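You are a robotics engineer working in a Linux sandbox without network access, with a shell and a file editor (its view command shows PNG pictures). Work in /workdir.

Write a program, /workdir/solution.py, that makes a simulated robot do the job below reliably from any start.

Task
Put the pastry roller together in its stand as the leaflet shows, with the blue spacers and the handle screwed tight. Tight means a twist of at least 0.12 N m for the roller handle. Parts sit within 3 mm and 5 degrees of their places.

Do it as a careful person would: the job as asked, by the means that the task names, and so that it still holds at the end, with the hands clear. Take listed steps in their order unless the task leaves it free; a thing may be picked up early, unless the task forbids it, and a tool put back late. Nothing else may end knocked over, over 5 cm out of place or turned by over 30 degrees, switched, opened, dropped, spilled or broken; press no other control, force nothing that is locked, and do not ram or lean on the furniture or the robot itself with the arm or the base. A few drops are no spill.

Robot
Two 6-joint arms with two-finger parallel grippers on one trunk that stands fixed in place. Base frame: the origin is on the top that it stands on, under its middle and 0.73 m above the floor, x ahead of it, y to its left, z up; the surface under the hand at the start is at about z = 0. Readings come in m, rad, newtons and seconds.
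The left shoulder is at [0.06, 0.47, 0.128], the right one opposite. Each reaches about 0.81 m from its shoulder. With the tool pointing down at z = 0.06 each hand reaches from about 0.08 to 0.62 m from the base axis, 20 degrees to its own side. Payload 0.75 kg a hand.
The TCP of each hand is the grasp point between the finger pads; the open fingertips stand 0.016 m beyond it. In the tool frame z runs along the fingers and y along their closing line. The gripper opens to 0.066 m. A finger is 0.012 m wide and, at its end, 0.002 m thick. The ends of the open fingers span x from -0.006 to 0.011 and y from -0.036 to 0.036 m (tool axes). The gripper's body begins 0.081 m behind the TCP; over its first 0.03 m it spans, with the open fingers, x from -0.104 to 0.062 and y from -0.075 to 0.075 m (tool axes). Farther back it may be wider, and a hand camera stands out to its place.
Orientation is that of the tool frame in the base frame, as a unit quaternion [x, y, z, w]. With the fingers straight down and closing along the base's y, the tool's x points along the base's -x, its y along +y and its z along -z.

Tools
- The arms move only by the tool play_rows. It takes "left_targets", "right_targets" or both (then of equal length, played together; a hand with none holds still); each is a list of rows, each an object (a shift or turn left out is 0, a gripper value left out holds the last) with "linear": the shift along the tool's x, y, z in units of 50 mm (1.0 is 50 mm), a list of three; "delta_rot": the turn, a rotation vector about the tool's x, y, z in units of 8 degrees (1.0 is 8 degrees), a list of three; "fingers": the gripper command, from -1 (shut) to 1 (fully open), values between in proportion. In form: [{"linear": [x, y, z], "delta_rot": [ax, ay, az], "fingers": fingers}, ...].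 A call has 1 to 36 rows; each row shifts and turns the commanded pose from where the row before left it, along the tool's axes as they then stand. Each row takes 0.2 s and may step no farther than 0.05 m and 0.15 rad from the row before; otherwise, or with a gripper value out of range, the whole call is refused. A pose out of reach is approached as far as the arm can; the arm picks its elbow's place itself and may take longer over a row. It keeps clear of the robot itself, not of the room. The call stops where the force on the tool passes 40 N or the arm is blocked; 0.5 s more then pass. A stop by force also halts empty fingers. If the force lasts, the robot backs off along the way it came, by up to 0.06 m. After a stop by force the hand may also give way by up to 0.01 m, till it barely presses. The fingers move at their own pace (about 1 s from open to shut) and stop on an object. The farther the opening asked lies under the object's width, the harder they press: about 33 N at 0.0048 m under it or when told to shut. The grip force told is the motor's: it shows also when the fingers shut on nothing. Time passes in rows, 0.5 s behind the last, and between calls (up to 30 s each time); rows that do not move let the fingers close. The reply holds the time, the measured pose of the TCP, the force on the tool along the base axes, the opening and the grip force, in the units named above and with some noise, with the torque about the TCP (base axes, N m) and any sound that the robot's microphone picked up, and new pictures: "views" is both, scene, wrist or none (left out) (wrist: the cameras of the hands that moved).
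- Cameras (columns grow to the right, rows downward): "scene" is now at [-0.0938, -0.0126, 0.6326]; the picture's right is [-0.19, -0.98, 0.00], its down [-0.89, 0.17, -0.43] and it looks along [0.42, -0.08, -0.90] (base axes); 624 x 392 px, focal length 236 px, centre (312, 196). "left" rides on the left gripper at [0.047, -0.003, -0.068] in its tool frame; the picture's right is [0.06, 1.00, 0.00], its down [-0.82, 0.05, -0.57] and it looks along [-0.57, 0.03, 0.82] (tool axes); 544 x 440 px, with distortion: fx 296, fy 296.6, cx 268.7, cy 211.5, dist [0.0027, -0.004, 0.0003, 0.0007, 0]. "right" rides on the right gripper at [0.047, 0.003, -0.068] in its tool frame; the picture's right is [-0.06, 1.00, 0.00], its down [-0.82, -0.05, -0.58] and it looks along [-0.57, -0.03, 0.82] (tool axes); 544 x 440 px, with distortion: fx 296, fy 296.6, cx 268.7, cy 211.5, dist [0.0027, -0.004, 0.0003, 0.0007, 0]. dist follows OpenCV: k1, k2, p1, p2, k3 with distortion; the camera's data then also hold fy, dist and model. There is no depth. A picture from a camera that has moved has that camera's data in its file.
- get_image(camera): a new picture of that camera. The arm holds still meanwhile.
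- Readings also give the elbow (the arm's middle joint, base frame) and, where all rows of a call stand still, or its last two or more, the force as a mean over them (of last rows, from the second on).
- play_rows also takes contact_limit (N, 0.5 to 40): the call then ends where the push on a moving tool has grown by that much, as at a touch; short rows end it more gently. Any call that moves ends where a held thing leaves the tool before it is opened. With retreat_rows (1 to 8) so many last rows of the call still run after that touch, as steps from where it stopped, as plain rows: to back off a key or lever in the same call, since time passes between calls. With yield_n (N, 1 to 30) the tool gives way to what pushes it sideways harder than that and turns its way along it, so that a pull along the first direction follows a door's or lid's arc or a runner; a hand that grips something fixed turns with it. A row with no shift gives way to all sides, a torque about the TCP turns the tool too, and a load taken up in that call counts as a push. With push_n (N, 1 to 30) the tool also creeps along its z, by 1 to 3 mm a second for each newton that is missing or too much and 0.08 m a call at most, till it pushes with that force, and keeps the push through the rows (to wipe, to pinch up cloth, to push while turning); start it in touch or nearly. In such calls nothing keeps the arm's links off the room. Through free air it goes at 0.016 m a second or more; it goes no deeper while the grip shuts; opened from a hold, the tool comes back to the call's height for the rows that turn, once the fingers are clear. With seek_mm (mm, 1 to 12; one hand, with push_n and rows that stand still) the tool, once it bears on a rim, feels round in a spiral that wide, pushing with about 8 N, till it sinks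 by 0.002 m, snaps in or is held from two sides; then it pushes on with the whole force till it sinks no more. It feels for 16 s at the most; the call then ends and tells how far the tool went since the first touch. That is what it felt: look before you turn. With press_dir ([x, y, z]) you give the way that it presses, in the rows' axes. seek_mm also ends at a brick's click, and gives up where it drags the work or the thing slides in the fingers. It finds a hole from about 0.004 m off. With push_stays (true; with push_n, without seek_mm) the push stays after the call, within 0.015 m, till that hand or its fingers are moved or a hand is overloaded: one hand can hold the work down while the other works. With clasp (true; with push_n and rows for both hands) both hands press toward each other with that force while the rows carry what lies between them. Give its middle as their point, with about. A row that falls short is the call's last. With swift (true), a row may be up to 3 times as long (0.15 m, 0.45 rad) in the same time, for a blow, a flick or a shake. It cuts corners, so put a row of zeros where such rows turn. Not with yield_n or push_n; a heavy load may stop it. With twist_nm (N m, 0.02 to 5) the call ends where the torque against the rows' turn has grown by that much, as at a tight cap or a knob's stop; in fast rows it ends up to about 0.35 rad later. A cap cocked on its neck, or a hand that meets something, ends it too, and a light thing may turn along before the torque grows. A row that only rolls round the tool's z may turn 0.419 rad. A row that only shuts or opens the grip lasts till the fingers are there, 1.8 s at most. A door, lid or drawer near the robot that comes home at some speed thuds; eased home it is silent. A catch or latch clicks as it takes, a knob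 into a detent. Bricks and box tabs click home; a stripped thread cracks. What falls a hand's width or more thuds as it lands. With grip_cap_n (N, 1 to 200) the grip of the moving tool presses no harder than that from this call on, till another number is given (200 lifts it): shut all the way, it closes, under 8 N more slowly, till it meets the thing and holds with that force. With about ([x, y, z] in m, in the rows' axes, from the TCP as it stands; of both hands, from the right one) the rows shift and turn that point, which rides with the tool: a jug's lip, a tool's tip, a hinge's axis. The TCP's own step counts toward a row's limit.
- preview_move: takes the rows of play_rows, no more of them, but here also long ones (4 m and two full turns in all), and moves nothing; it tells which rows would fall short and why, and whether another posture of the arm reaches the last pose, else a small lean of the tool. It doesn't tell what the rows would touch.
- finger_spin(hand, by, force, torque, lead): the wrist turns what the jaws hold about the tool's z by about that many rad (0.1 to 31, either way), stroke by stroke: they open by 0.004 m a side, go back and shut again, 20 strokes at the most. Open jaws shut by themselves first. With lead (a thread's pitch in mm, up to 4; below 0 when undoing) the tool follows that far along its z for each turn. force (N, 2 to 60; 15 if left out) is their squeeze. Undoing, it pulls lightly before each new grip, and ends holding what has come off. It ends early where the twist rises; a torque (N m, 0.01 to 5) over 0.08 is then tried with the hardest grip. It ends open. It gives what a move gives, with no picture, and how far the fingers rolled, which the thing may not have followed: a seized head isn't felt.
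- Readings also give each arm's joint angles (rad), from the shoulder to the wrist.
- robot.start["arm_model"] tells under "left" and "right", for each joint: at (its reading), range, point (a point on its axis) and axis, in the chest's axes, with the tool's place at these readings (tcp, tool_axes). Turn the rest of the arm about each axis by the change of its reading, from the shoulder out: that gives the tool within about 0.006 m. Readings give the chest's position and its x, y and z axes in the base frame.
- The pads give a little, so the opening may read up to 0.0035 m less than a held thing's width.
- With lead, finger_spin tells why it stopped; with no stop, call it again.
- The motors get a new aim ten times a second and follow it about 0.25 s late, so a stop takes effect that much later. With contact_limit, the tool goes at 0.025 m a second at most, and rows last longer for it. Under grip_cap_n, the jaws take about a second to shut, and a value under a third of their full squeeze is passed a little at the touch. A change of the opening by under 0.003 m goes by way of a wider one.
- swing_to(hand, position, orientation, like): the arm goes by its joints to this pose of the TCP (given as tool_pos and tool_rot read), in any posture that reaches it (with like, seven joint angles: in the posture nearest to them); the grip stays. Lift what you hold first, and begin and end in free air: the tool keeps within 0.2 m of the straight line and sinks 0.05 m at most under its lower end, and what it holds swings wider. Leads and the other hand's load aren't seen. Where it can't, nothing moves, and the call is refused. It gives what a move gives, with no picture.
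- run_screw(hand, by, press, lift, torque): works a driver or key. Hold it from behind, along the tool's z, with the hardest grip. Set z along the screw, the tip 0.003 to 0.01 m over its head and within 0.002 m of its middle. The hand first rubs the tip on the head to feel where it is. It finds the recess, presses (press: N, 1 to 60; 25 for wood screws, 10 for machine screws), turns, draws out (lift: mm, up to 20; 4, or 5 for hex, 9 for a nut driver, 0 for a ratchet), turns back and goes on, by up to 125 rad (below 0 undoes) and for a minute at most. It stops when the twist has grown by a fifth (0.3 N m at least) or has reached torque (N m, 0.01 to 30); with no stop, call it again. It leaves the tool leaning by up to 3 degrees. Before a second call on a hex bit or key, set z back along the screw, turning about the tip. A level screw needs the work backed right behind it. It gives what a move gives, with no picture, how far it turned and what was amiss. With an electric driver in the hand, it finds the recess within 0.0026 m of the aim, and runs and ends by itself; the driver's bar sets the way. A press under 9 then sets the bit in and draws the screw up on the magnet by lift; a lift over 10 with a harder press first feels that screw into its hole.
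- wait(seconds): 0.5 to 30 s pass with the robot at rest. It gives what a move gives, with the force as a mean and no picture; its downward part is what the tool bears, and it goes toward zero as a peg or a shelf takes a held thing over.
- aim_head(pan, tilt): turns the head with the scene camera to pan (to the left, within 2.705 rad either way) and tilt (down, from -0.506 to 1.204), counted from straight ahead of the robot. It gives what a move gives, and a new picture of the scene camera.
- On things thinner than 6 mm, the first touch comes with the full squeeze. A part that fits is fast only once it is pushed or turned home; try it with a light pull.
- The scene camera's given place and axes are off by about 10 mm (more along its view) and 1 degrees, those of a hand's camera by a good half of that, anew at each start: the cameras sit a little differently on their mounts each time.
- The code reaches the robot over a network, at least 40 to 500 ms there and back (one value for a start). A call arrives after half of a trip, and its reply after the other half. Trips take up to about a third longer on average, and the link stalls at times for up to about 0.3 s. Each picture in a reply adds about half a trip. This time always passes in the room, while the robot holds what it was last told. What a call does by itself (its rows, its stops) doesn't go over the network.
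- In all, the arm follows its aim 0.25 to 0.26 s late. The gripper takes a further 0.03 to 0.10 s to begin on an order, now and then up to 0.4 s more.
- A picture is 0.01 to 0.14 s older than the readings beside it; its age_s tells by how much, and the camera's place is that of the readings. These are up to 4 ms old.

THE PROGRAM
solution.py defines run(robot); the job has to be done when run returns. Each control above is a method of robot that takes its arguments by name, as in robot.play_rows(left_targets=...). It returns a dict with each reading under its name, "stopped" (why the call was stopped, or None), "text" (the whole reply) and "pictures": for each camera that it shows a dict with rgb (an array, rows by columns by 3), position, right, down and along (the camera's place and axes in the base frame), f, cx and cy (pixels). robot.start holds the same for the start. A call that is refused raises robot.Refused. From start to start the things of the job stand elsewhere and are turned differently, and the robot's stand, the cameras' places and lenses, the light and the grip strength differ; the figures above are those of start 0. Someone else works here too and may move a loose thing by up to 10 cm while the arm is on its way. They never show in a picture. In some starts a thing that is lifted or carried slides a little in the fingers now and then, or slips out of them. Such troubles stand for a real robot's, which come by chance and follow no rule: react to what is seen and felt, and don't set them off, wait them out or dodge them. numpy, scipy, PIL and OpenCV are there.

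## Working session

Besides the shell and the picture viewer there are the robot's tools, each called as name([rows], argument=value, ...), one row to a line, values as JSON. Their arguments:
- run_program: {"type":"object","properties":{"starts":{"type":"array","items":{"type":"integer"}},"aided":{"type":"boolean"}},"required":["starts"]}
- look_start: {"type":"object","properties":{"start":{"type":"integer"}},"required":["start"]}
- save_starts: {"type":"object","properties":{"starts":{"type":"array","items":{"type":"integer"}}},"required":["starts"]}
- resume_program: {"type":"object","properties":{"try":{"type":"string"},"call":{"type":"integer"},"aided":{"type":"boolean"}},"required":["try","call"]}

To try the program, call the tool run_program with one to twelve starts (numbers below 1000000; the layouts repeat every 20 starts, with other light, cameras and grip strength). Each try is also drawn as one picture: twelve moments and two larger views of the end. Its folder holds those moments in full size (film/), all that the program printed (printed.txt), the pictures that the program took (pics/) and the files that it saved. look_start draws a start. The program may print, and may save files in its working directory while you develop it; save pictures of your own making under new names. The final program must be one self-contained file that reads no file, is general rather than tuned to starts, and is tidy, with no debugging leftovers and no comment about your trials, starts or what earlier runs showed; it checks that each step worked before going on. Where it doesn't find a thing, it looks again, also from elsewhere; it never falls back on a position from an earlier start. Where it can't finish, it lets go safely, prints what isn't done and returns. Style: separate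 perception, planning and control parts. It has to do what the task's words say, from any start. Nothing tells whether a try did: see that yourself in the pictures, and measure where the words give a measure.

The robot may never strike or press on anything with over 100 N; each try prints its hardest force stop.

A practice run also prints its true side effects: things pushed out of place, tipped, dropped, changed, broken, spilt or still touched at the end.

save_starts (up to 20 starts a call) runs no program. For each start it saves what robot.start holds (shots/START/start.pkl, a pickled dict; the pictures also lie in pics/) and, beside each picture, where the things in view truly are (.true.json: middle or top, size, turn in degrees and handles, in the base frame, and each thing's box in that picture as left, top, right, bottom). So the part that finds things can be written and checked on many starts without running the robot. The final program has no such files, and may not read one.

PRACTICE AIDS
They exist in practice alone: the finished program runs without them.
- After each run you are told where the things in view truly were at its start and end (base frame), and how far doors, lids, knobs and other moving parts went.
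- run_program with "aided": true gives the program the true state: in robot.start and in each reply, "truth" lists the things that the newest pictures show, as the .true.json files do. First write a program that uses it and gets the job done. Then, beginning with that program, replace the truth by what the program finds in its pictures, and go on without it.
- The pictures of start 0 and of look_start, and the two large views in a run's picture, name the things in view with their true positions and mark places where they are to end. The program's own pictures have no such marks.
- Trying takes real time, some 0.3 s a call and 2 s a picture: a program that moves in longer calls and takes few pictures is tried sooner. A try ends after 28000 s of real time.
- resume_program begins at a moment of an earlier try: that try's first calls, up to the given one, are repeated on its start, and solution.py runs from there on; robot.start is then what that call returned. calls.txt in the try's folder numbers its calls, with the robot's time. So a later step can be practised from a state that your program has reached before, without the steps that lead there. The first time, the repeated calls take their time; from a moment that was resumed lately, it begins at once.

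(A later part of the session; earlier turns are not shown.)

```bash
cd /workdir && sed -n '/^def find_again/,$p' src/b_perception.py; cat src/z_dev.py; cat final.py; cat rp.py; cat ed.py; cat st.py
```

```text
def find_again(bench, thing, view):
    """The pose that a loose thing has in a close view; it may have been moved since it was seen.

    The known pose is favoured, most of all a tilted one, which has been seen from several sides.
    """
    rest, seen = bench.without(thing), replace(thing)
    hunt(seen, [view], 10 * MM)
    score = fit_resting(seen, [view], rest.things) + (0.05 if thing.upright else 0.15)
    dbg('again', thing.shape.name, score, six(inv(thing.pose) @ seen.pose))
    if score < 0.75 and not thing.tumbled:
        for other in find([thing.shape], [view], rest):
            score, seen = max((score, seen), (fit_resting(other, [view], rest.things), other), key=first)
            dbg('other', score, six(inv(thing.pose) @ seen.pose))
    if score < 0.5:
        raise Setback(f"the {thing.shape.name} is not where it was")
    return seen.pose


def track_stand(bench, views):
    """Brings the place of the stand, and of all that it carries, up to date."""
    views = [view for view in views if Outline(view, bench.stand, bench.built).share > 0.2]
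    if not views:
        return
    best, yaw = (0.4, None), 2 * bool(views[0].linkage and not bench.built)
    for search in (0, 0.02, 0.12):
        if best[0] < 0.6:
            stand = replace(bench.stand)
            hunt(stand, views, search)
            score = fit(stand, views, spread(3, 0, 0, yaw), (4, 2, 2), bench.built)
            best = max(best, (score - search, stand), key=first)
            dbg('stand', score, six(inv(bench.stand.pose) @ stand.pose))
    if not best[1]:
        raise Setback("the stand is not where it was")
    bench.move_stand(best[1].pose)


def find_entry(bench, views):
    """The middle of the entry. The axle can lean a little, so its tip is looked for."""
    if not bench.built:
        return bench.entry[:3, 3]
    tip = Thing(TIP, bench.entry)
    hunt(tip, views, 3 * MM)
    score = fit(tip, views, spread(2, 1, 0, 0), (3, 2, 2))
    dbg('tip', score, (tip.pose - bench.entry)[:3, 3] * 1000)
    return (tip.pose if score > 0.45 else bench.entry)[:3, 3]


def in_fingers(thing, hand):
    """A thing as the load of the hand that has just shut on it, and so has centred it."""
    load = Thing(thing.shape, inv(hand) @ thing.pose)
    pose = right_way_up(load)
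    off = (pose @ shift(z=HOLDS[thing.shape].height))[Y, 3]
    return Thing(thing.shape, shift(y=-off) @ pose)


def slips_of(load):
    """Ways in which a part may have slipped in the fingers, likeliest first, as (doubt, pose)."""
    room = load.shape.height - apply(inv(load.pose), PINCH[None])[0, Z]
    slips = [(0, 0, 0, 0)] + [(0.12, down, 0, 0) for down in np.arange(-7.5 * MM, room + 5 * MM, 3 * MM)]
    slips += [(0.12 + abs(angle) / 200, down * MM, out * MM, angle * DEG)
              for angle, down, out in product((0, -12, 12, -24, 24), (0, 4), (0, -4, 4))]
    outward = unit(np.cross(load.pose[:3, Z], (0, 1, 0)))
    pinched = shift(*-PINCH) @ load.pose
    return [(doubt, shift(*PINCH + out * outward) @ turn(Y, angle) @ pinched @ shift(z=-down))
            for doubt, down, out, angle in slips]


def find_load(load, view):
    """Sees how a part sits in the fingers, allowing for its having slid. Masks it in the view."""
    hand = view.pose @ view.linkage.jaws

    def fitted(pose):
        held = Thing(load.shape, None)

        def place(change):
            held.pose = hand @ shift(*PINCH) @ nudge(change) @ shift(*-PINCH) @ pose
        adjust([(view, held)], place, np.r_[1.5 * MM, 0.5 * MM, 1.5 * MM, DEG, 2 * DEG, DEG], (8, 5, 3, 2, 2))
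        return held

    def score(held):
        """The axle's rod looks the same however far it has slid, so the rest must match by itself."""
        outline = Outline(view, held)
        matched = outline.matched()
        return min(share_of(matched), share_of(matched[outline.points[:, Z] < 65 * MM]))

    best = (-1, None)
    for doubt, pose in slips_of(load):
        if best[0] < 0.56:
            held = fitted(pose)
            if score(held) > 0.4 and held.shape is AXLE:
                find_flats(held, [view], doubt=30 * DEG)
            if score(held) > 0.4 and doubt:
                held = fitted(inv(hand) @ held.pose)
            best = max(best, (score(held) - doubt, held), key=first)
    held = best[1]
    dbg('load', best[0], held and six(inv(hand @ load.pose) @ held.pose), 'gap', view.gap * 1000)
    if score(held) < 0.45:
        raise Setback(f"the {load.shape.name} sits badly in the fingers")
    load.pose = inv(hand) @ held.pose
    view.cover(held)


def blue_share(view, ring):
    """How much of the place of a ring's top face is bluer than the wheel around it."""
    def blueness(radius):
        circle = rim_points(Section(radius, 0, 0), ring.shape.height, MM)[0]
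        red, _, blue = view.colours(view.pixels(apply(ring.pose, circle))[None])[0].T
        return (blue + 5) / (red + 5)
    return (blueness(8.5 * MM) > 1.22 * np.median(blueness(18 * MM))).mean()


def in_place(bench, part, view):
    """Whether the view shows a part where it should sit. A handle's pose is set to the one seen."""
    others, fits = [bench.stand] + bench.built[:1], []
    for yaw in (0, -20, 20) if part.shape.hexagonal else (0,):
        seen = Thing(part.shape, part.pose @ turn(Z, yaw * DEG))
        hunt(seen, [view], 3 * MM)
        score = fit(seen, [view], spread(1.5, 1.5, 0, 0), (6, 4, 2, 2), others)
        if part.shape.hexagonal:
            find_flats(seen, [view], others, doubt=20 * DEG)
            score = fit(seen, [view], spread(1, 1, 0.7, 3), (8, 4, 2, 2), others)
        fits.append((score, seen))
    score, seen = max(fits, key=first)
    dbg('in place', part.shape.name, score, six(inv(part.pose) @ seen.pose), blue_share(view, seen))
    if part.shape.bore and (blue_share(view, seen) > 0.3) != (part.shape is SPACER):
        return False
    if score < (0.7 if part.shape is WHEEL else 0.5) or norm(seen.middle - part.middle) > 7 * MM:
        return False
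    if part.shape is HANDLE:
        part.pose = shift(*seen.pose[:3, 3]) @ turn(Z, yaw_of(seen.pose))
    return True




# ---- dev only
import pickle as _pk, time as _tm, traceback as _tb, os as _os
np.set_printoptions(precision=2, suppress=True, linewidth=200)
def _pack(r):
    r=dict(r)
    if 'pictures' in r: r['pictures']={c:dict(p,rgb=cv2.imencode('.png',p['rgb'])[1]) for c,p in r['pictures'].items()}
    return r
def _unpack(r):
    r=dict(r)
    if 'pictures' in r: r['pictures']={c:dict(p,rgb=cv2.imdecode(p['rgb'],1)) for c,p in r['pictures'].items()}
    return r
class Rec:
    def __init__(s,robot): s.r=robot;s.start=robot.start;s.Refused=robot.Refused;s.log=[('start',{},_pack(robot.start))]
    def __getattr__(s,n):
        def f(**kw):
            try: t=_tm.time();r=getattr(s.r,n)(**kw);r['real']=_tm.time()-t
            except s.Refused as e:
                s.log.append((n,kw,{'refused':str(e)}));raise
            s.log.append((n,kw,_pack(r)))
            if r.get('stopped'): dbg('STOPPED',r['stopped'])
            for l in r.get('text','').split('\n'):
                if 'sound' in l or 'heard' in l: dbg('SOUND',l)
            return r
        return f
_REC=[None];_LINES=[]
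def dbg(*a):
    l=f'[{len(_REC[0].log)-1 if _REC[0] else 0}] '+' '.join(f'{x:.2f}' if isinstance(x,(float,np.floating)) else str(x) for x in a)
    _LINES.append(l)
    if _os.environ.get('DEVPRINT'): print(l)
class _P(_pk.Pickler):
    def persistent_id(s,o):
        if isinstance(o,Rec): return ('robot',)
        if isinstance(o,type) and globals().get(o.__name__) is o: return ('g',o.__name__)
        if isinstance(o,Shape):
            for k,v in globals().items():
                if v is o: return ('g',k)
    def reducer_override(s,o):
        if globals().get(type(o).__name__) is type(o):
            d=dict(o.__dict__)
            import copyreg
            return (copyreg._reconstructor,(type(o),object,None),d)
        return NotImplemented
def checkpoint(job,name):
    if _REC[0] and not _os.environ.get('OFFLINE'):
        n=len(_REC[0].log)-1;_P(open(f'ck_{n}.pkl','wb')).dump(job);dbg('CHECKPOINT',name)
def restore(path):
    _REC[0].log=_pk.load(open(_os.path.dirname(path)+'/log.pkl','rb'))[:int(path.split('_')[-1][:-4])+1]
    class U(_pk.Unpickler):
        def persistent_load(s,p): return _REC[0] if p[0]=='robot' else globals()[p[1]]
    return U(open(path,'rb')).load()
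def six(pose): return as_six(pose) * np.repeat([1000, 1 / DEG], 3)
_persist=Job.persist
def _p(job,step,*a):
    _persist(job,step,*a);checkpoint(job,step.__name__+' %d real %.0f t %.0f'%(len(job.bench.built),_tm.time()-_T0,max(a.reply['t'] for a in job.arms)))
    if _REC[0] and not _os.environ.get('OFFLINE'): open('dbg.txt','w').write('\n'.join(_LINES)+'\n')
Job.persist=_p
_T0=_tm.time()
def carry_on(job):
    while len(job.bench.built)<len(LEAFLET): job.persist(job.add_part)
    job.persist(job.screw_handle,3);job.clear_hands()
_run=run
def run(robot):
    rec=_REC[0]=Rec(robot);t=_tm.time();c=_tm.process_time()
    try: _run(rec)
    except Exception: print(_tb.format_exc()[-250:]);_LINES.append(_tb.format_exc())
    finally:
        import resource;print('real %.0f cpu %.0f mem %.0f'%(_tm.time()-t,_tm.process_time()-c,resource.getrusage(0).ru_maxrss/1000))
        _pk.dump(rec.log,open('log.pkl','wb'));open('dbg.txt','w').write('\n'.join(_LINES)+'\n')
import glob,re
s=''.join(open(f).read() for f in sorted(glob.glob('/workdir/src/[a-e]_*.py')))
s=''.join(l for l in s.splitlines(True) if not re.search(r'\bdbg\(',l)).rstrip()+'\n'
open('/workdir/solution.py','w').write(s)
compile(s,'solution.py','exec')
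for i,l in enumerate(s.split('\n'),1):
    if len(l)>112: print('long',i,len(l),l.strip()[:60])
print(len(s.split('\n')),'lines')
"""offline helpers: replay of logs, overlays"""
import pickle,glob,sys,os
os.environ.setdefault('DEVPRINT','1')
import lib
from lib import *
from mont import mont
def load(n,k=0):
    return pickle.load(open(folder(n,k)+'/log.pkl','rb'))
def folder(n,k=0):
    return f'/workdir/runs/{int(n):03d}_start{k}' if k else sorted(glob.glob(f'/workdir/runs/{int(n):03d}_*'))[0]
class Stop(BaseException): pass
class Replay:
    class Refused(Exception): pass
    def __init__(s,log,upto=None): s.log=log;s.i=0;s.start=lib._unpack(log[0][2]);s.upto=upto or len(log)
    def __getattr__(s,n):
        def f(**kw):
            s.i+=1
            if s.i>=s.upto: raise Stop('end')
            name,k,r=s.log[s.i]
            if name!=n or k.get('views')!=kw.get('views'): raise Stop(f'diverged at {s.i}: {n} vs {name}')
            if 'refused' in r: raise s.Refused(r['refused'])
            return lib._unpack(r)
        return f
def overlay(view,things,scale=2,others=(),crop=None,gain=1):
    im=cv2.resize(np.clip(view.image[...,::-1]*float(gain),0,255).astype(np.uint8),None,fx=scale,fy=scale,interpolation=cv2.INTER_CUBIC)
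    for t in things:
        o=Outline(view,t,others)
        for p,m in zip(o.pixels,o.matched()):
            cv2.circle(im,tuple((((p+.5)*scale-.5)*16).astype(int)),16,(0,255,0) if m else (0,0,255),-1,cv2.LINE_AA,4)
    if crop is not None:
        x,y,w,h=[int(c*scale) for c in crop];im=cv2.copyMakeBorder(im,h,h,w,w,cv2.BORDER_CONSTANT)[y+h-h//2:y+h+h//2,x+w-w//2:x+w+w//2]
    return im
def truth(log):
    T={}
    for n,k,r in log:
        for t in r.get('truth',[]) or []:
            T[(t['name'],tuple(np.round(t['centre'],3)))]=t
    return list(T.values())
def at(n,ck,k=0):
    """job restored at a checkpoint, and a function giving the view of any call"""
    log=load(n,k);d=folder(n,k)
    os.environ['OFFLINE']='1';R=Replay(log);R.i=ck;rec=lib._REC[0]=lib.Rec(R);rec.log=list(log[:ck+1])
    job=lib.restore(f'{d}/ck_{ck}.pkl')
    def view(i):
        r=lib._unpack(log[i][2]);(c,p),=r['pictures'].items();v=View(p)
        if c=='scene': v.pose=v.pose@job.head_error;return v
        a=job.arms[c=='right'];tool=frame((v.pose @ inv(a.linkage.mount))[:3, :3], r[c+"_tool_pos"])
        return v.ride(a.linkage,a.linkage.read_joints(tool),r[c+'_finger_gap'])
    return job,view,log
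def unroll(v,pose,z0,z1,half=18,s=10):
    """picture resampled on the plane through the axis that faces the camera; mm grid ticks"""
    eye=(inv(pose)@v.pose)[:3,3];u=unit(np.cross(UP,eye))
    a,z=np.meshgrid(np.arange(-half,half,1/s),np.arange(z1,z0,-1/s))
    P=apply(pose,(a[...,None]*u+z[...,None]*UP)*MM)
    im=cv2.remap(np.ascontiguousarray(v.image[...,::-1]).astype(np.uint8),v.pixels(P).astype(np.float32),None,cv2.INTER_CUBIC)
    for k in range(z0,z1):
        y=int((z1-k)*s);cv2.line(im,(0,y),(14 if k%5==0 else 6,y),(255,0,0),1)
        if k%5==0: cv2.putText(im,str(k),(14,y+4),0,.35,(255,0,0),1)
    for k in range(-half,half):
        x=int((k+half)*s);cv2.line(im,(x,0),(x,14 if k%5==0 else 6),(255,0,0),1)
    def circ(r,h,col=(0,255,0)):
        t=np.arange(0,360,8)*DEG;p=np.c_[r*np.cos(t),r*np.sin(t),np.full(len(t),h)]*MM;n=np.cross(u,UP)
        p=eye+(p-eye)*(-(eye@n)/((p-eye)@n))[:,None]
        for q in p/MM: cv2.circle(im,(int((q@u+half)*s),int((z1-q[2])*s)),1,col,-1)
    return im,circ
def topview(v,pose,z,half=14,s=16,gain=1):
    """picture resampled on the plane z (mm) of a pose; circ draws circles"""
    eye=(inv(pose)@v.pose)[:3,3]/MM
    x,y=np.meshgrid(np.arange(-half,half,1/s),np.arange(half,-half,-1/s))
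    P=apply(pose,np.dstack([x,y,np.full(x.shape,z)])*MM)
    im=cv2.remap(np.ascontiguousarray(v.image[...,::-1]).astype(np.uint8),v.pixels(P).astype(np.float32),None,cv2.INTER_CUBIC)
    im=np.clip(im*float(gain),0,255).astype(np.uint8)
    def circ(r,h,col=(0,255,0)):
        t=np.arange(0,360,15)*DEG;p=np.c_[r*np.cos(t),r*np.sin(t),np.full(len(t),h)]
        p=eye+(p-eye)*(z-eye[2])/(h-eye[2])
        for q in p: cv2.circle(im,(int((q[0]+half)*s),int((half-q[1])*s)),1,col,-1)
    return im,circ
def aims_of(log,arms,i0,i1=None):
    """per call: arm, aims of all rows, q before, q after (from rows; re-anchored at swings)"""
    out=[];P={a.name:a.linkage.read_pose(a.aim) for a in arms};L={a.name:a.linkage for a in arms}
    def q(r,n): return L[n].read_joints(frame(Rotation.from_quat(r[n+'_tool_rot']).as_matrix(),r[n+'_tool_pos']))
    last=log[i0][2]
    for i in range(i0+1,i1 or len(log)):
        n,k,r=log[i]
        if 'left_tool_pos' not in r: continue
        if n=='swing_to': P[k['hand']]=frame(Rotation.from_quat(k['orientation']).as_matrix(),k['position'])
        for h in P:
            if h+'_targets' in k:
                A=[L[h].read_joints(P[h])]
                for row in k[h+'_targets']:
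                    P[h]=P[h]@nudge(np.r_[np.array(row.get('linear',[0,0,0]))*.05,np.array(row.get('delta_rot',[0,0,0]))*8*DEG]);A.append(L[h].read_joints(P[h]))
                out.append((i,h,np.array(A),q(last,h),q(r,h),np.delete(r[h+'_joint angles'],2)*L[h].signs))
        last=r
    return out
A,P,L,C,J=['src/'+n+'.py' for n in ('a_geometry','b_perception','c_planning','d_control','e_job')]
def sub(f,a,b):
    s=open(f).read();assert s.count(a)==1,(f,a,s.count(a));open(f,'w').write(s.replace(a,b))
def between(f,a,b,new):
    s=open(f).read();assert s.count(a)==1,(f,a,s.count(a));i=s.index(a);j=s.index(b,i+1) if b else len(s)
    open(f,'w').write(s[:i]+new+s[j:])
"""st.py run: per start, offers per part, top force, twists"""
import os;os.environ['DEVPRINT']=''
from rp import *
import re
n=int(sys.argv[1])
for d in sorted(glob.glob(f'runs/{n:03d}_*')):
    s=int(d.split('start')[1]);log=load(n,s);offers=[0];tw=''
    for l in open(d+'/dbg.txt'):
        if ' down 3.00' in l: offers[-1]+=1
        if 'CHECKPOINT add' in l: offers.append(0)
        if ' tighten' in l: tw+=' '+str(max(map(float,l[l.index('[',3)+1:l.index(']',8)].split())))
    F=[(round(max(norm(r[2].get(h+'_contact_force',0)) for h in ('left','right'))),i) for i,r in enumerate(log)]
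    print(s,''.join(map(str,offers[:-1])),sorted(F)[-3:],tw)
```

```bash
cd /workdir && cat src/a_geometry.py
```

```text
"""Assembles the pastry roller: axle into the stand, wheels and blue spacers in turn, handle on top.

The file has five parts: shapes and kinematics, perception, planning, control, and the job itself.
Poses are 4 x 4 matrices, lengths are in metres and angles in radians.
"""
from contextlib import suppress
from copy import copy
from dataclasses import dataclass, field, replace
from itertools import product

import cv2
import numpy as np
from numpy.linalg import inv, norm
from scipy.optimize import linear_sum_assignment
from scipy.spatial.transform import Rotation

MM = 0.001
DEG = np.pi / 180
X, Y, Z = 0, 1, 2


class Setback(Exception):
    """A step did not work out; the job looks at the bench afresh and tries it again."""


class Stopped(Setback):
    """The robot ended a move by itself: on a force, on a twist, or because the load fell."""


# ======================================================================================
# Shapes and kinematics
# ======================================================================================

def frame(rotation=np.eye(3), position=(0, 0, 0)):
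    rotation, position = np.asarray(rotation, float), np.asarray(position, float)
    pose = np.zeros(np.broadcast_shapes(rotation.shape[:-2], position.shape[:-1]) + (4, 4))
    pose[..., :3, :3], pose[..., :3, 3], pose[..., 3, 3] = rotation, position, 1
    return pose


def shift(x=0.0, y=0.0, z=0.0):
    return frame(position=np.stack(np.broadcast_arrays(x, y, z), -1))


def turn(axis, angle):
    i, j = (axis + 1) % 3, (axis + 2) % 3
    pose = np.tile(np.eye(4), np.shape(angle) + (1, 1))
    pose[..., i, i] = pose[..., j, j] = np.cos(angle)
    pose[..., j, i], pose[..., i, j] = np.sin(angle), -np.sin(angle)
    return pose


def nudge(six):
    """The pose made of a shift and a rotation vector."""
    return frame(Rotation.from_rotvec(six[..., 3:]).as_matrix(), six[..., :3])


def as_six(pose):
    spin = Rotation.from_matrix(pose[..., :3, :3]).as_rotvec()
    return np.concatenate([pose[..., :3, 3], spin], -1)


def apply(pose, points):
    return points @ pose[..., :3, :3].swapaxes(-1, -2) + pose[..., None, :3, 3]


def unit(vectors):
    return vectors / (norm(vectors, axis=-1, keepdims=True) + 1e-12)


def first(pair):
    return pair[0]


def wrap(angle, period=2 * np.pi):
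    return (angle + period / 2) % period - period / 2


def tilt_of(pose):
    return np.arccos(np.clip(pose[..., Z, Z], -1, 1))


def yaw_of(pose):
    return np.arctan2(pose[..., Y, X], pose[..., X, X])


def spread(across, along, tilt, yaw):
    """Standard deviations of a pose, given in millimetres and degrees about its own z axis."""
    return np.array([across * MM, across * MM, along * MM, tilt * DEG, tilt * DEG, yaw * DEG])


@dataclass(frozen=True)
class Section:
    """A round or hexagonal length of a part; radius is measured to the flats."""
    radius: float
    low: float
    high: float
    colour: tuple = (0, 0, 0)  # RGB direction in which it stands out, zero where unknown
    hexagon: bool = False
    rough: float = 0.0


def section(radius, low, high, colour=(0, 0, 0), hexagon=False, rough=0.1):
    return Section(radius * MM, low * MM, high * MM, colour, hexagon, rough * MM)


@dataclass(frozen=True, eq=False)
class Shape:
    """A part with its origin in the middle of its foot and z along its axis."""
    name: str
    sections: tuple = ()
    rims: tuple = ()  # edges that lie inside the silhouette, seen from above
    bore: float = 0.0  # radius of a hole right through
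    lines: tuple = ()  # straight edges as (from, to, a point on the inner side, colour)
    rests: tuple = ()  # the ways it can lie, as (tilt, height of its coloured part's middle)

    @property
    def height(self):
        return max((part.high for part in self.sections), default=0)

    @property
    def hexagonal(self):
        return any(s.hexagon for s in self.sections + self.rims)


WHITE, BLACK, BLUE, RED = (0, .3, 1), (-1, -.6, 0), (-1, -.3, .6), (.4, -1, -.2)
BROWN, WOOD, METAL, SHADE = (.85, -1, -.2), (1, .2, -1), (-.7, .1, 1), (-1, -1, -1)
GLINT = (1, 1, 1)  # for shiny things, whose edges show as any change of hue rather than of brightness

WHEEL = Shape("wheel", (section(10.9, 0, 20, WHITE), section(27.7, 9.5, 10.5, WHITE, rough=0.4)),
              rims=(section(10.8, 19.7, 19.7),), bore=4.3 * MM,
              rests=((0, 10 * MM), (28 * DEG, 14 * MM)))
SPACER = Shape("blue spacer", (section(12, 0, 10, BLUE),), rims=(section(11.9, 9.9, 9.9),), bore=4.3 * MM,
               rests=((0, 5 * MM), (25 * DEG, 9 * MM), (45 * DEG, 12 * MM), (90 * DEG, 12 * MM)))
RED_SPACER = Shape("red spacer", (section(12, 0, 20, RED),), rests=((0, 10 * MM),))
PLATE, PLATE_TOP = section(60, 0, 12, BLACK), 16 * MM  # it rises from its rim
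STAND = Shape("stand", (PLATE, section(24, 12, 50, BLACK)),
              rims=(section(14.8, 50, 50, hexagon=True),), rests=((0, 25 * MM),))
HANDLE = Shape("handle", (section(13, 0, 4, METAL, rough=0.6), section(12, 4, 62.3, BROWN, True),
                          section(10.6, 62.3, 64, BROWN, True)),
               rims=(section(12, 4, 4, BROWN, True), section(10.6, 64, 64, hexagon=True, rough=0.3)),
               rests=((0, 32 * MM), (91 * DEG, 12.6 * MM)))
AXLE = Shape("axle", (section(10.5, 0, 2, BROWN, True), section(11.8, 2, 60, BROWN, True, 0.25),
                      section(13, 60.2, 63.2), section(4, 60, 174, GLINT, rough=0.3),
                      section(3.75, 174, 188, rough=0.2), section(2.9, 188, 189)),
             rims=(section(13, 60.2, 60.2, METAL), section(2.9, 189, 189)),
             rests=((0, 32 * MM),))
# A fallen axle lies flat, has its rod or its grip on something else, or leans in the socket's mouth.
TUMBLES = ((92 * DEG, 13 * MM), (76 * DEG, 19 * MM), (104 * DEG, 42 * MM), (22 * DEG, 62 * MM))
TIP = Shape("axle's tip", (section(3.7, -15, -1), section(2.9, -1, 0)))
CUP = Shape("cup", (section(23.3, 0, 30, SHADE),), rests=((0, 15 * MM),))
MAST = Shape("mast", (section(45, 0, 40), section(30, 40, 300)))
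ARM_BASE = Shape("arm base", (section(103, 0, 190),))

# The leaflet's steps: each part, and the height in the stand at which its foot comes to rest.
LEAFLET = [(shape, height * MM) for shape, height in (
    (AXLE, 16), (WHEEL, 80), (SPACER, 100), (WHEEL, 110), (SPACER, 130), (WHEEL, 140), (SPACER, 160),
    (WHEEL, 170), (HANDLE, 196))]
KIT = [shape for shape, _ in LEAFLET] + 3 * [RED_SPACER]
THREAD_TURNS, THREAD_PITCH = 4, 1.25 * MM

BOARD_SIZE, BOARD_TOP = np.array([0.34, 0.76]), 9 * MM
BOARD_CORNERS = np.c_[np.array([(1, 1), (-1, 1), (-1, -1), (1, -1)]) * BOARD_SIZE / 2, np.zeros(4)]
BOARD = Shape("board", lines=tuple((BOARD_CORNERS[i - 1], BOARD_CORNERS[i], np.zeros(3), WOOD)
                                   for i in range(4)))

FULL_GAP = 66 * MM
PINCH = np.array([1.0, 0.0, 16.0]) * MM  # where a held part's axis leaves the fingertips
# Cross-sections of a finger in the tool frame: z, least x, greatest x, inner y, outer y.
FINGER = np.array([(16, -2.24, 7.8, 0, 1.63), (-20, -15.35, 14.8, 3.66, 17.8),
                   (-40, -22.6, 20, 5.6, 27), (-58, -26, 26, 7, 28)]) * MM


def finger_corners(gap, side, levels=FINGER):
    return np.array([[(x, side * (gap / 2 + y), z) for x in (x0, x1) for y in (y0, y1)]
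                     for z, x0, x1, y0, y1 in levels])


def finger_shape(gap):
    """The edges of both fingertips that the hand's camera sees against the background."""
    lines = []
    for side in (1, -1):
        tip, root = finger_corners(gap, side)[:2]
        inside = (tip.mean(0) + root.mean(0)) / 2
        lines += [(a, b, inside, SHADE)
                  for a, b in ((tip[0], root[0]), (tip[0], tip[2]), (tip[3], root[3]))]
    return Shape("fingers", lines=tuple(lines))


@dataclass(eq=False)
class Thing:
    shape: Shape
    pose: np.ndarray

    @property
    def middle(self):
        return (self.pose @ shift(z=self.shape.height / 2))[:3, 3]

    @property
    def upright(self):
        return tilt_of(self.pose) < 10 * DEG

    @property
    def lying(self):
        return tilt_of(self.pose) > 55 * DEG

    @property
    def tumbled(self):
        return self.shape is AXLE and not self.upright


def distance_to(thing, points):
    local = apply(inv(thing.pose), points)
    radial, z = norm(local[..., :2], axis=-1), local[..., Z]
    nearest = np.inf
    for part in thing.shape.sections:
        out = radial - part.radius * (1.155 if part.hexagon else 1)
        over = np.maximum(part.low - z, z - part.high)
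        outside = np.hypot(np.maximum(out, 0), np.maximum(over, 0))
        nearest = np.minimum(nearest, outside + np.minimum(np.maximum(out, over), 0))
    return nearest


@dataclass
class Bench:
    """What is known to be on the table."""
    board: Thing
    fixed: list  # the robot's own parts and the axle's cup
    stand: Thing = None
    built: list = field(default_factory=list)  # what sits in the stand, from the axle up
    loose: list = field(default_factory=list)

    @property
    def things(self):
        return self.fixed + [self.stand] * bool(self.stand) + self.built + self.loose

    @property
    def entry(self):
        """Where the next part's foot enters: the socket's mouth, or else the axle's tip."""
        host = self.built[0] if self.built else self.stand
        return host.pose @ shift(z=host.shape.height)

    @property
    def seat(self):
        """Where the next part's foot comes to rest."""
        return self.stand.pose @ shift(z=LEAFLET[len(self.built)][1])

    @property
    def complete(self):
        """Whether all the parts that are still needed have been found."""
        needed = [shape for shape, _ in LEAFLET[len(self.built):]]
        return all(len(self.of(shape)) >= needed.count(shape) for shape in needed)

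    def of(self, shape):
        return [thing for thing in self.loose if thing.shape is shape]

    def without(self, thing):
        return replace(self, loose=[other for other in self.loose if other is not thing])

    def move_stand(self, pose):
        for thing in self.built:
            thing.pose = pose @ inv(self.stand.pose) @ thing.pose
        self.stand.pose = pose

    def on_board(self, points):
        return (points - self.board.pose[:3, 3]) @ self.board.pose[:3, :2]

    def floor(self, points):
        """Height of what a thing would rest on: the table, the board or the stand's plate."""
        height = BOARD_TOP * (np.abs(self.on_board(points)) < BOARD_SIZE / 2).all(-1)
        if self.stand:
            height += PLATE_TOP * (norm(points[..., :2] - self.stand.pose[:2, 3], axis=-1) < PLATE.radius)
        return height

    def room(self, points, skip=None):
        """Distance from each point to the things and to the leaflet that leans behind the board."""
        beyond = self.on_board(points)[..., X] - BOARD_SIZE[X] / 2
        nearest = np.maximum(0.33 * points[..., Z] - 0.94 * beyond, points[..., Z] - 0.28)
        low, high = points.reshape(-1, 3).min(0) - 0.16, points.reshape(-1, 3).max(0) + 0.16
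        for thing in self.things:
            if thing is not skip and ((low < thing.middle) & (thing.middle < high))[:2].all():
                nearest = np.minimum(nearest, distance_to(thing, points))
        return nearest


class Linkage:
    """One arm: the pose that its joints read as, and the pose that hand and camera truly have."""

    # Spread of the errors: base pose, joint zeros, sag of shoulder and elbow, camera mount.
    ERROR_SPREAD = np.r_[spread(5, 3, .4, .4), np.full(6, .03), .03, .03, spread(2, 2, .6, .6)]

    def __init__(self, model, chest, mount):
        points = np.array(model["point"]) + chest
        upper = points[3] - points[1]
        outward = np.cross(model["axis"][1], (0, 0, 1))
        self.shoulder = points[1]
        self.upper, self.fore = norm(upper), norm(points[5] - points[3])
        self.palm = norm(np.add(model["tcp"], chest) - points[5])
        self.crook = np.arctan2(upper @ outward, upper[Z]) - model["at"][1]
        self.signs = np.where([1, 0, 0, 1, 0, 1], np.sign(model["axis"][0][Z]), 1)
        self.limits = np.delete(np.array(model["range"]), 2, 0)
        self.mount = mount  # the camera in the tool frame, as read
        self.jaws = inv(mount)  # the tool frame in the camera, as seen
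        self.errors = np.zeros(len(self.ERROR_SPREAD))

    def elbow(self, q):
        return (shift(*self.shoulder) @ turn(Z, q[..., 0]) @ turn(Y, q[..., 1] + self.crook)
                @ shift(z=self.upper) @ turn(Y, q[..., 2] - self.crook))

    def read_pose(self, q):
        return (self.elbow(q) @ shift(z=self.fore) @ turn(Z, q[..., 3]) @ turn(Y, q[..., 4])
                @ shift(z=self.palm) @ turn(Z, q[..., 5]))

    def read_joints(self, pose):
        """The elbow-up posture that reads as this pose."""
        wrist = pose[..., :3, 3] - self.palm * pose[..., :3, Z] - self.shoulder
        far = norm(wrist, axis=-1)
        cosine = (far ** 2 - self.upper ** 2 - self.fore ** 2) / (2 * self.upper * self.fore)
        bend = np.arccos(np.clip(cosine, -1, 1))
        lift = np.arctan2(self.fore * np.sin(bend), self.upper + self.fore * np.cos(bend))
        q = np.zeros(np.shape(far) + (6,))
        q[..., 0] = np.arctan2(wrist[..., Y], wrist[..., X])
        q[..., 1] = np.arccos(wrist[..., Z] / far) - lift - self.crook
        q[..., 2] = bend + self.crook
        rest = inv(self.elbow(q)) @ pose
        q[..., 3] = np.arctan2(rest[..., Y, Z], rest[..., X, Z])
        q[..., 4] = tilt_of(rest)
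        q[..., 5] = np.arctan2(rest[..., Z, Y], -rest[..., Z, X])
        return q

    def levers(self, q):
        """How far the wrist hangs out from the shoulder and from the elbow."""
        fore = self.fore * np.sin(q[..., 1] + q[..., 2])
        return np.stack([fore + self.upper * np.sin(q[..., 1] + self.crook), fore], -1)

    def camera(self, q, errors=None):
        errors = self.errors if errors is None else errors
        true = q + errors[6:12]
        true[..., 1:3] += errors[12:14] * self.levers(q)
        foot = shift(*self.shoulder[:2])
        base = foot @ nudge(errors[:6]) @ inv(foot)
        return base @ self.read_pose(true) @ self.mount @ nudge(errors[14:])

    def hand(self, q):
        return self.camera(q) @ self.jaws

    def joints(self, hand):
        """The posture in which the hand truly has this pose."""
        q = self.read_joints(hand)
        for _ in range(4):
            q = self.read_joints(hand @ inv(self.hand(q)) @ self.read_pose(q))
        return q

    def freedom(self, q):
        """Angle left before a joint limit, a stretched elbow or a straight wrist."""
        low = np.maximum(self.limits[:, 0] + .05, (-1.9, -1.0, .5, -2.0, .35, -np.pi))
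        high = np.minimum(self.limits[:, 1] - .05, (1.9, np.pi, 2.85, 2.0, np.pi, np.pi))
        folded = (self.levers(q)[..., 0] - 0.12) * 5
        return np.minimum(np.minimum(q - low, high - q).min(-1), folded)
```

```bash
cd /workdir && grep -n "fetch handle" -A32 runs/025_start159/dbg.txt | head -70; echo; grep -n "fetch axle" -B3 -A12 runs/024_start133/dbg.txt | head -40; grep "stock axle" runs/024_start133/dbg.txt | head -4
```

```text
309:[303] fetch handle right True [  99.04 -202.95   12.29] 91.34 tilt -55.00 44.00 [ 1.76  0.39  2.01 -0.53  1.42 -1.26]
310-[305] again handle 0.93 [ 0.98  0.71  0.49  1.19 -1.71  0.  ]
311-[307] again handle 0.88 [-0.48 -0.25  0.13 -1.44  2.3  -0.  ]
312-[317] STOPPED stopped in row 6 (right hand): the force on the tool passed its limit at 40 N (the readings are from after the stop); the commanded pose is now the measured one
313-[317] SETBACK stopped in row 6 (right hand): the force on the tool passed its limit at 40 N (the readings are from after the stop); the commanded pose is now the measured one
314-[320] stand 0.86 [-0.06  0.17  0.    0.    0.    0.  ]
315-[320]  find red spacer [246. 130.] [1.] 1
316-[320]  find red spacer [368. 192.] [1.] 1
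317-[320]  find red spacer [274. 248.] [1.] 1
318-[320]  find red spacer [  80. -200.] [0.65] 1
319-[320]  find handle [  80. -198.] [0.32 0.33 0.3  0.84 0.6  0.28] 1
320-[320] stock cup [332.6  95.5  24. ] 0.00 0.00
321-[320] stock stand [282.96 -54.19  34.23] 0.00 29.51
322-[320] stock axle [282.96 -54.19 119.73] 0.00 29.51
323-[320] stock wheel [282.96 -54.19  99.23] 0.00 29.51
324-[320] stock blue spacer [282.96 -54.19 114.23] 0.00 29.51
325-[320] stock wheel [282.96 -54.19 129.23] 0.00 29.51
326-[320] stock blue spacer [282.96 -54.19 144.23] 0.00 29.51
327-[320] stock wheel [282.96 -54.19 159.23] 0.00 29.51
328-[320] stock blue spacer [282.96 -54.19 174.23] 0.00 29.51
329-[320] stock wheel [282.96 -54.19 189.23] 0.00 29.51
330-[320] stock red spacer [243.35 128.77  19.  ] 0.00 0.00
331-[320] stock red spacer [363.11 191.29  19.  ] 0.00 0.00
332-[320] stock red spacer [272.81 246.15  19.  ] 0.00 0.00
333-[320] stock handle [  98.79 -203.8    11.8 ] 95.65 -0.43
334-[327]  find red spacer [246. 130.] [1.] 1
335-[327]  find red spacer [368. 192.] [1.] 1
336-[327]  find red spacer [274. 248.] [1.] 1
337-[327]  find red spacer [  80. -200.] [0.37] 4
338-[327]  find handle [  80. -198.] [0.05 0.06 0.06 0.78 0.64 0.13] 4
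339-[327] stock cup [332.6  95.5  24. ] 0.00 0.00
340-[327] stock stand [282.96 -54.19  34.23] 0.00 29.51
341-[327] stock axle [282.96 -54.19 119.73] 0.00 29.51
--
353:[327] fetch handle right True [  98.99 -202.9    12.25] 91.23 tilt -55.00 44.00 [ 1.76  0.39  2.01 -0.53  1.42 -1.27]
354-[330] again handle 0.81 [ 0.58  0.83  0.43  0.56 -0.08 -0.  ]
355-[332] again handle 0.86 [ 0.04 -0.13  0.13 -0.54  0.63 -0.  ]
356-[340] STOPPED stopped in row 2 (right hand): the force on the tool passed its limit at 46 N (the readings are from after the stop); the commanded pose is now the measured one
357-[340] SETBACK stopped in row 2 (right hand): the force on the tool passed its limit at 46 N (the readings are from after the stop); the commanded pose is now the measured one
358-[343] stand 0.86 [ 0.61 -0.11  0.    0.    0.    0.  ]
359-[343]  find red spacer [276. 250.] [1.] 1
360-[343]  find red spacer [366. 192.] [1.] 1
361-[343]  find red spacer [246. 130.] [1.] 1
362-[343]  find red spacer [  76. -198.] [0.75] 1
363-[343]  find handle [  80. -198.] [0.35 0.37 0.31 0.72 0.6  0.32] 1
364-[343]  find handle [216. -58.] [0.11 0.19 0.23 0.21 0.23 0.28] 1
365-[343] stock cup [332.6  95.5  24. ] 0.00 0.00
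366-[343] stock stand [283.55 -53.99  34.23] 0.00 29.51
367-[343] stock axle [283.55 -53.99 119.73] 0.00 29.51
368-[343] stock wheel [283.55 -53.99  99.23] 0.00 29.51
369-[343] stock blue spacer [283.55 -53.99 114.23] 0.00 29.51
370-[343] stock wheel [283.55 -53.99 129.23] 0.00 29.51
371-[343] stock blue spacer [283.55 -53.99 144.23] 0.00 29.51
372-[343] stock wheel [283.55 -53.99 159.23] 0.00 29.51
373-[343] stock blue spacer [283.55 -53.99 174.23] 0.00 29.51
374-[343] stock wheel [283.55 -53.99 189.23] 0.00 29.51
375-[343] stock red spacer [272.95 246.59  19.  ] 0.00 0.00
376-[343] stock red spacer [363.28 191.31  19.  ] 0.00 0.00
377-[343] stock red spacer [243.01 129.21  19.  ] 0.00 0.00
378-[343] stock handle [  98.97 -202.76   13.12] 93.04 -0.28
379-[360] stand 0.91 [-0.92  0.09  0.    0.    0.    0.  ]
380-[360]  find red spacer [276. 250.] [1.] 5
381-[360]  find red spacer [366. 192.] [1.] 3
382-[360]  find red spacer [246. 130.] [1.] 5
383-[360]  find red spacer [  76. -198.] [0.52] 4
384-[360]  find handle [  80. -198.] [0.1  0.1  0.11 0.73 0.61 0.25] 3
385-[360]  find handle [216. -58.] [0.12 0.09 0.06 0.07 0.16 0.12] 5
--
420:[366] fetch handle right True [  98.92 -202.61   11.75] 90.36 tilt -85.00 44.00 [ 1.48  0.33  1.95 -0.15  1.38 -1.61]
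421-[368] again handle 0.74 [-3.57 -1.75 -2.7   0.13  0.9  -0.  ]

95-[39] stock handle [ 380.48 -328.9    41.32] 0.00 35.00
96-[48] calibrated 1.00 0.98 [ 0.38  0.28  0.26 -0.14 -0.09  0.03] [ -0.32  -1.08  -0.44  -2.58  -1.9    0.71  13.1    0.44  -1.5  -41.18 -10.88  45.68   5.54  -2.97   0.26   0.18   6.89   4.99   3.37   8.96]
97-[48] CHECKPOINT survey 0 real 267 t 167
98:[48] fetch axle left True [381.39 146.85 103.54] 0.08 tilt -33.00 28.00 [-0.62  0.13  1.97 -0.6   0.67  1.08]
99-[51] again axle 0.83 [ 1.08  2.29  0.11  2.9  -1.63  2.  ]
100-[53] again axle 0.95 [ 1.21  2.18 -0.29  3.63 -2.4   2.  ]
101-[65] settle 11 [ 2.12 -3.06  6.68]
102-[65] MISCHIEF {0: 'drop', 8: np.str_('drop'), 1: 'drop', 2: 'drop'}
103-[66] gap 7.10 30.6
104-[68] load 0.79 [-2.72 -0.94 -1.75 -1.    2.42 -1.14] gap 7.10
105-[72] DROPPED axle
106-[72] SETBACK dropped axle
107-[73] STOPPED stopped in row 15 (left hand): the held thing left the tool; the commanded pose is now the measured one
108-[73] SETBACK stopped in row 15 (left hand): the held thing left the tool; the commanded pose is now the measured one
109-[76] stand 0.87 [ 0.72 -0.09  0.    0.    0.    0.  ]
110-[76]  find red spacer [326. 300.] [1.] 1
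--
219-[100] stock wheel [ 468.77 -261.64   19.09] 0.00 0.00
220-[100] stock axle [421.7   46.32  21.89] 89.21 -119.68
221-[100] stock handle [ 381.14 -329.51   40.75] 0.00 28.00
222:[100] fetch axle right True [421.7   46.32  21.89] 89.21 tilt -55.00 28.00 [0.79 0.82 1.14 0.85 0.86 0.98]
223-[103] again axle 0.81 [ 0.01  0.46 -0.1   0.21 -0.2   4.  ]
224-[105] again axle 0.85 [ 0.43  0.1   0.1   0.01 -0.17 -2.  ]
225-[106] settle 1 [0.82 0.58 0.77]
226-[107] gap 7.10 29.9
227-[109] load 0.89 [-1.06  0.25  0.65  0.76 -0.28 10.08] gap 7.10
228-[111] load 0.92 [-0.25  0.18  0.02  0.13  0.08 -2.7 ] gap 7.10
229-[111] stand 0.48 [-0.46  0.11  0.    0.    0.    1.3 ]
230-[111] stand 0.51 [-0.4   0.08  0.    0.    0.    1.2 ]
231-[111] stand 0.48 [-0.46  0.11  0.    0.    0.    1.3 ]
232-[113] load 0.91 [ 0.25 -0.33  0.14 -0.22 -0.32 -0.47] gap 7.10
233-[117] settle 4 [-0.08 -0.02 -0.63]
234-[118] down 3.00 [ 1.07  1.43 -2.6   0.12 -0.16  0.31] [-6.8 -6.6  0.7]
[5] stock axle [379.09 150.86 103.48] 1.27 28.00
[17] stock axle [381.44 146.62 103.53] 0.03 44.00
[39] stock axle [381.39 146.85 103.54] 0.08 45.00
[76] stock axle [420.41  45.35  25.96] 88.51 -132.22
```

```bash
cd /workdir && for d in runs/025_*; do echo $d; grep -E "stock axle" $d/dbg.txt | tail -1;  grep -E "again axle" $d/dbg.txt | head -2; grep -m1 " load " $d/dbg.txt; done; cat runs/025_*/dbg.txt runs/024_*/dbg.txt | grep " settle " | awk '{print $3}' | sort -n | uniq -c
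```

```text
runs/025_start140
[56] stock axle [279.16 155.67 103.78] 0.20 72.00
[59] again axle 0.92 [ -0.12   1.    -0.23   1.04   0.29 -24.  ]
[61] again axle 1.02 [ 0.69 -1.07  0.15 -0.84 -0.4   1.  ]
[65] load 0.91 [ 0.74 -1.9  -0.15 -1.27 -0.39  3.2 ] gap 6.80
runs/025_start141
[39] stock axle [373.88 153.09 103.55] 0.06 50.00
[51] again axle 0.92 [-0.47 -0.19 -0.4   0.58 -0.57 -1.  ]
[53] again axle 0.94 [-1.19 -1.27  0.28 -1.13  0.99 -0.  ]
[57] load 0.75 [ 1.42  1.35  0.73  0.26 -0.35 -1.28] gap 7.10
runs/025_start142
[38] stock axle [338.54 206.05 103.64] 0.11 -7.00
[49] again axle 0.88 [-0.34 -0.25 -0.06 -0.15  0.43 -0.  ]
[51] again axle 0.93 [ 0.38  0.34  0.11  0.11 -0.64  0.  ]
[55] load 0.86 [ 0.19  0.21 -0.    0.17 -0.14 -1.35] gap 6.60
runs/025_start146
[39] stock axle [332.43 157.86 103.85] 0.22 46.00
[51] again axle 0.92 [-0.74 -0.01 -0.19 -0.33  0.54  5.  ]
[53] again axle 0.94 [ 0.37  0.35  0.08 -0.24  0.18 -1.  ]
[58] load 0.91 [ 1.35 -0.49  0.35 -0.33 -0.96  0.3 ] gap 7.20
runs/025_start147
[39] stock axle [332.65 104.51 104.07] 0.00 -18.00
[50] again axle 0.84 [ 1.08 -4.03 -0.22 -0.   -0.16 10.  ]
[52] again axle 0.86 [-0.15  3.26  0.09 -0.6   0.05 -1.  ]
[57] load 0.76 [ 0.99 -2.86  0.64 -2.52 -0.8  -3.4 ] gap 6.80
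runs/025_start148
[39] stock axle [322.06 156.04 103.89] 0.10 3.00
[51] again axle 0.91 [ -0.4    0.35  -0.03   0.03   0.35 -13.  ]
[53] again axle 0.98 [ 0.32  0.05 -0.01  0.03 -0.46 -0.  ]
[58] load 0.90 [-1.2   0.65  0.1   0.5   0.8   1.5 ] gap 7.10
runs/025_start150
[56] stock axle [331.43 202.1  103.53] 0.27 48.00
[58] again axle 0.67 [-0.09 -1.55  0.12  1.3   1.24  4.  ]
[60] again axle 0.96 [ 0.51  0.15  0.1   0.06 -0.31  1.  ]
[66] load 0.91 [ 0.01  0.13 -0.1   0.09 -0.15 -1.39] gap 6.90
runs/025_start151
[40] stock axle [325.86 105.74 103.72] 0.26 -1.00
[52] again axle 0.85 [ -0.87  -0.71  -0.11  -0.15   0.45 -10.  ]
[54] again axle 0.90 [ 0.43 -0.16  0.14  0.02 -0.43 -1.  ]
[59] load 0.87 [ 1.7   0.74  0.15  0.49 -1.05  3.54] gap 6.40
runs/025_start154
[39] stock axle [372.64  52.88 103.94] 0.08 19.00
[50] again axle 0.76 [ -0.75   0.49   0.17   0.25  -0.03 -30.  ]
[52] again axle 0.82 [-0.15  0.38  0.13  0.36 -0.01  1.  ]
[56] load 0.77 [ 0.61  1.5   0.42  1.24 -0.46  2.12] gap 7.00
runs/025_start155
[39] stock axle [326.84 139.48 103.67] 0.03 -9.00
[50] again axle 0.89 [-0.57  1.25  0.23  0.89  0.31 -1.  ]
[52] again axle 0.80 [ 0.55 -1.85  0.    2.06  0.86 -3.  ]
[60] load 0.68 [-0.29  0.92 -0.69  1.27  0.73  0.32] gap 7.20
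runs/025_start158
[223] stock axle [276.44 -55.35 119.74] 0.00 29.51
[51] again axle 0.91 [  0.24  -0.75  -0.17  -0.44  -0.13 -30.  ]
[53] again axle 0.94 [-0.34 -0.07  0.1  -0.13  0.05  0.  ]
[58] load 0.70 [-0.37  0.89  0.28  0.49  0.23 -0.18] gap 7.10
runs/025_start159
[366] stock axle [282.7  -54.37 119.73] 0.00 29.51
[57] again axle 0.83 [ -0.33  -0.48  -0.07   0.28   0.03 -10.  ]
[59] again axle 0.97 [-0.75  2.84 -0.38  5.61  1.54 -1.  ]
[65] load 0.60 [ 1.14 -3.68 -1.66 -1.85 -0.25 -2.81] gap 6.80
      4 0
    139 1
    131 2
    103 3
     56 4
     28 5
     10 6
      5 7
      3 8
      1 10
      8 11
```

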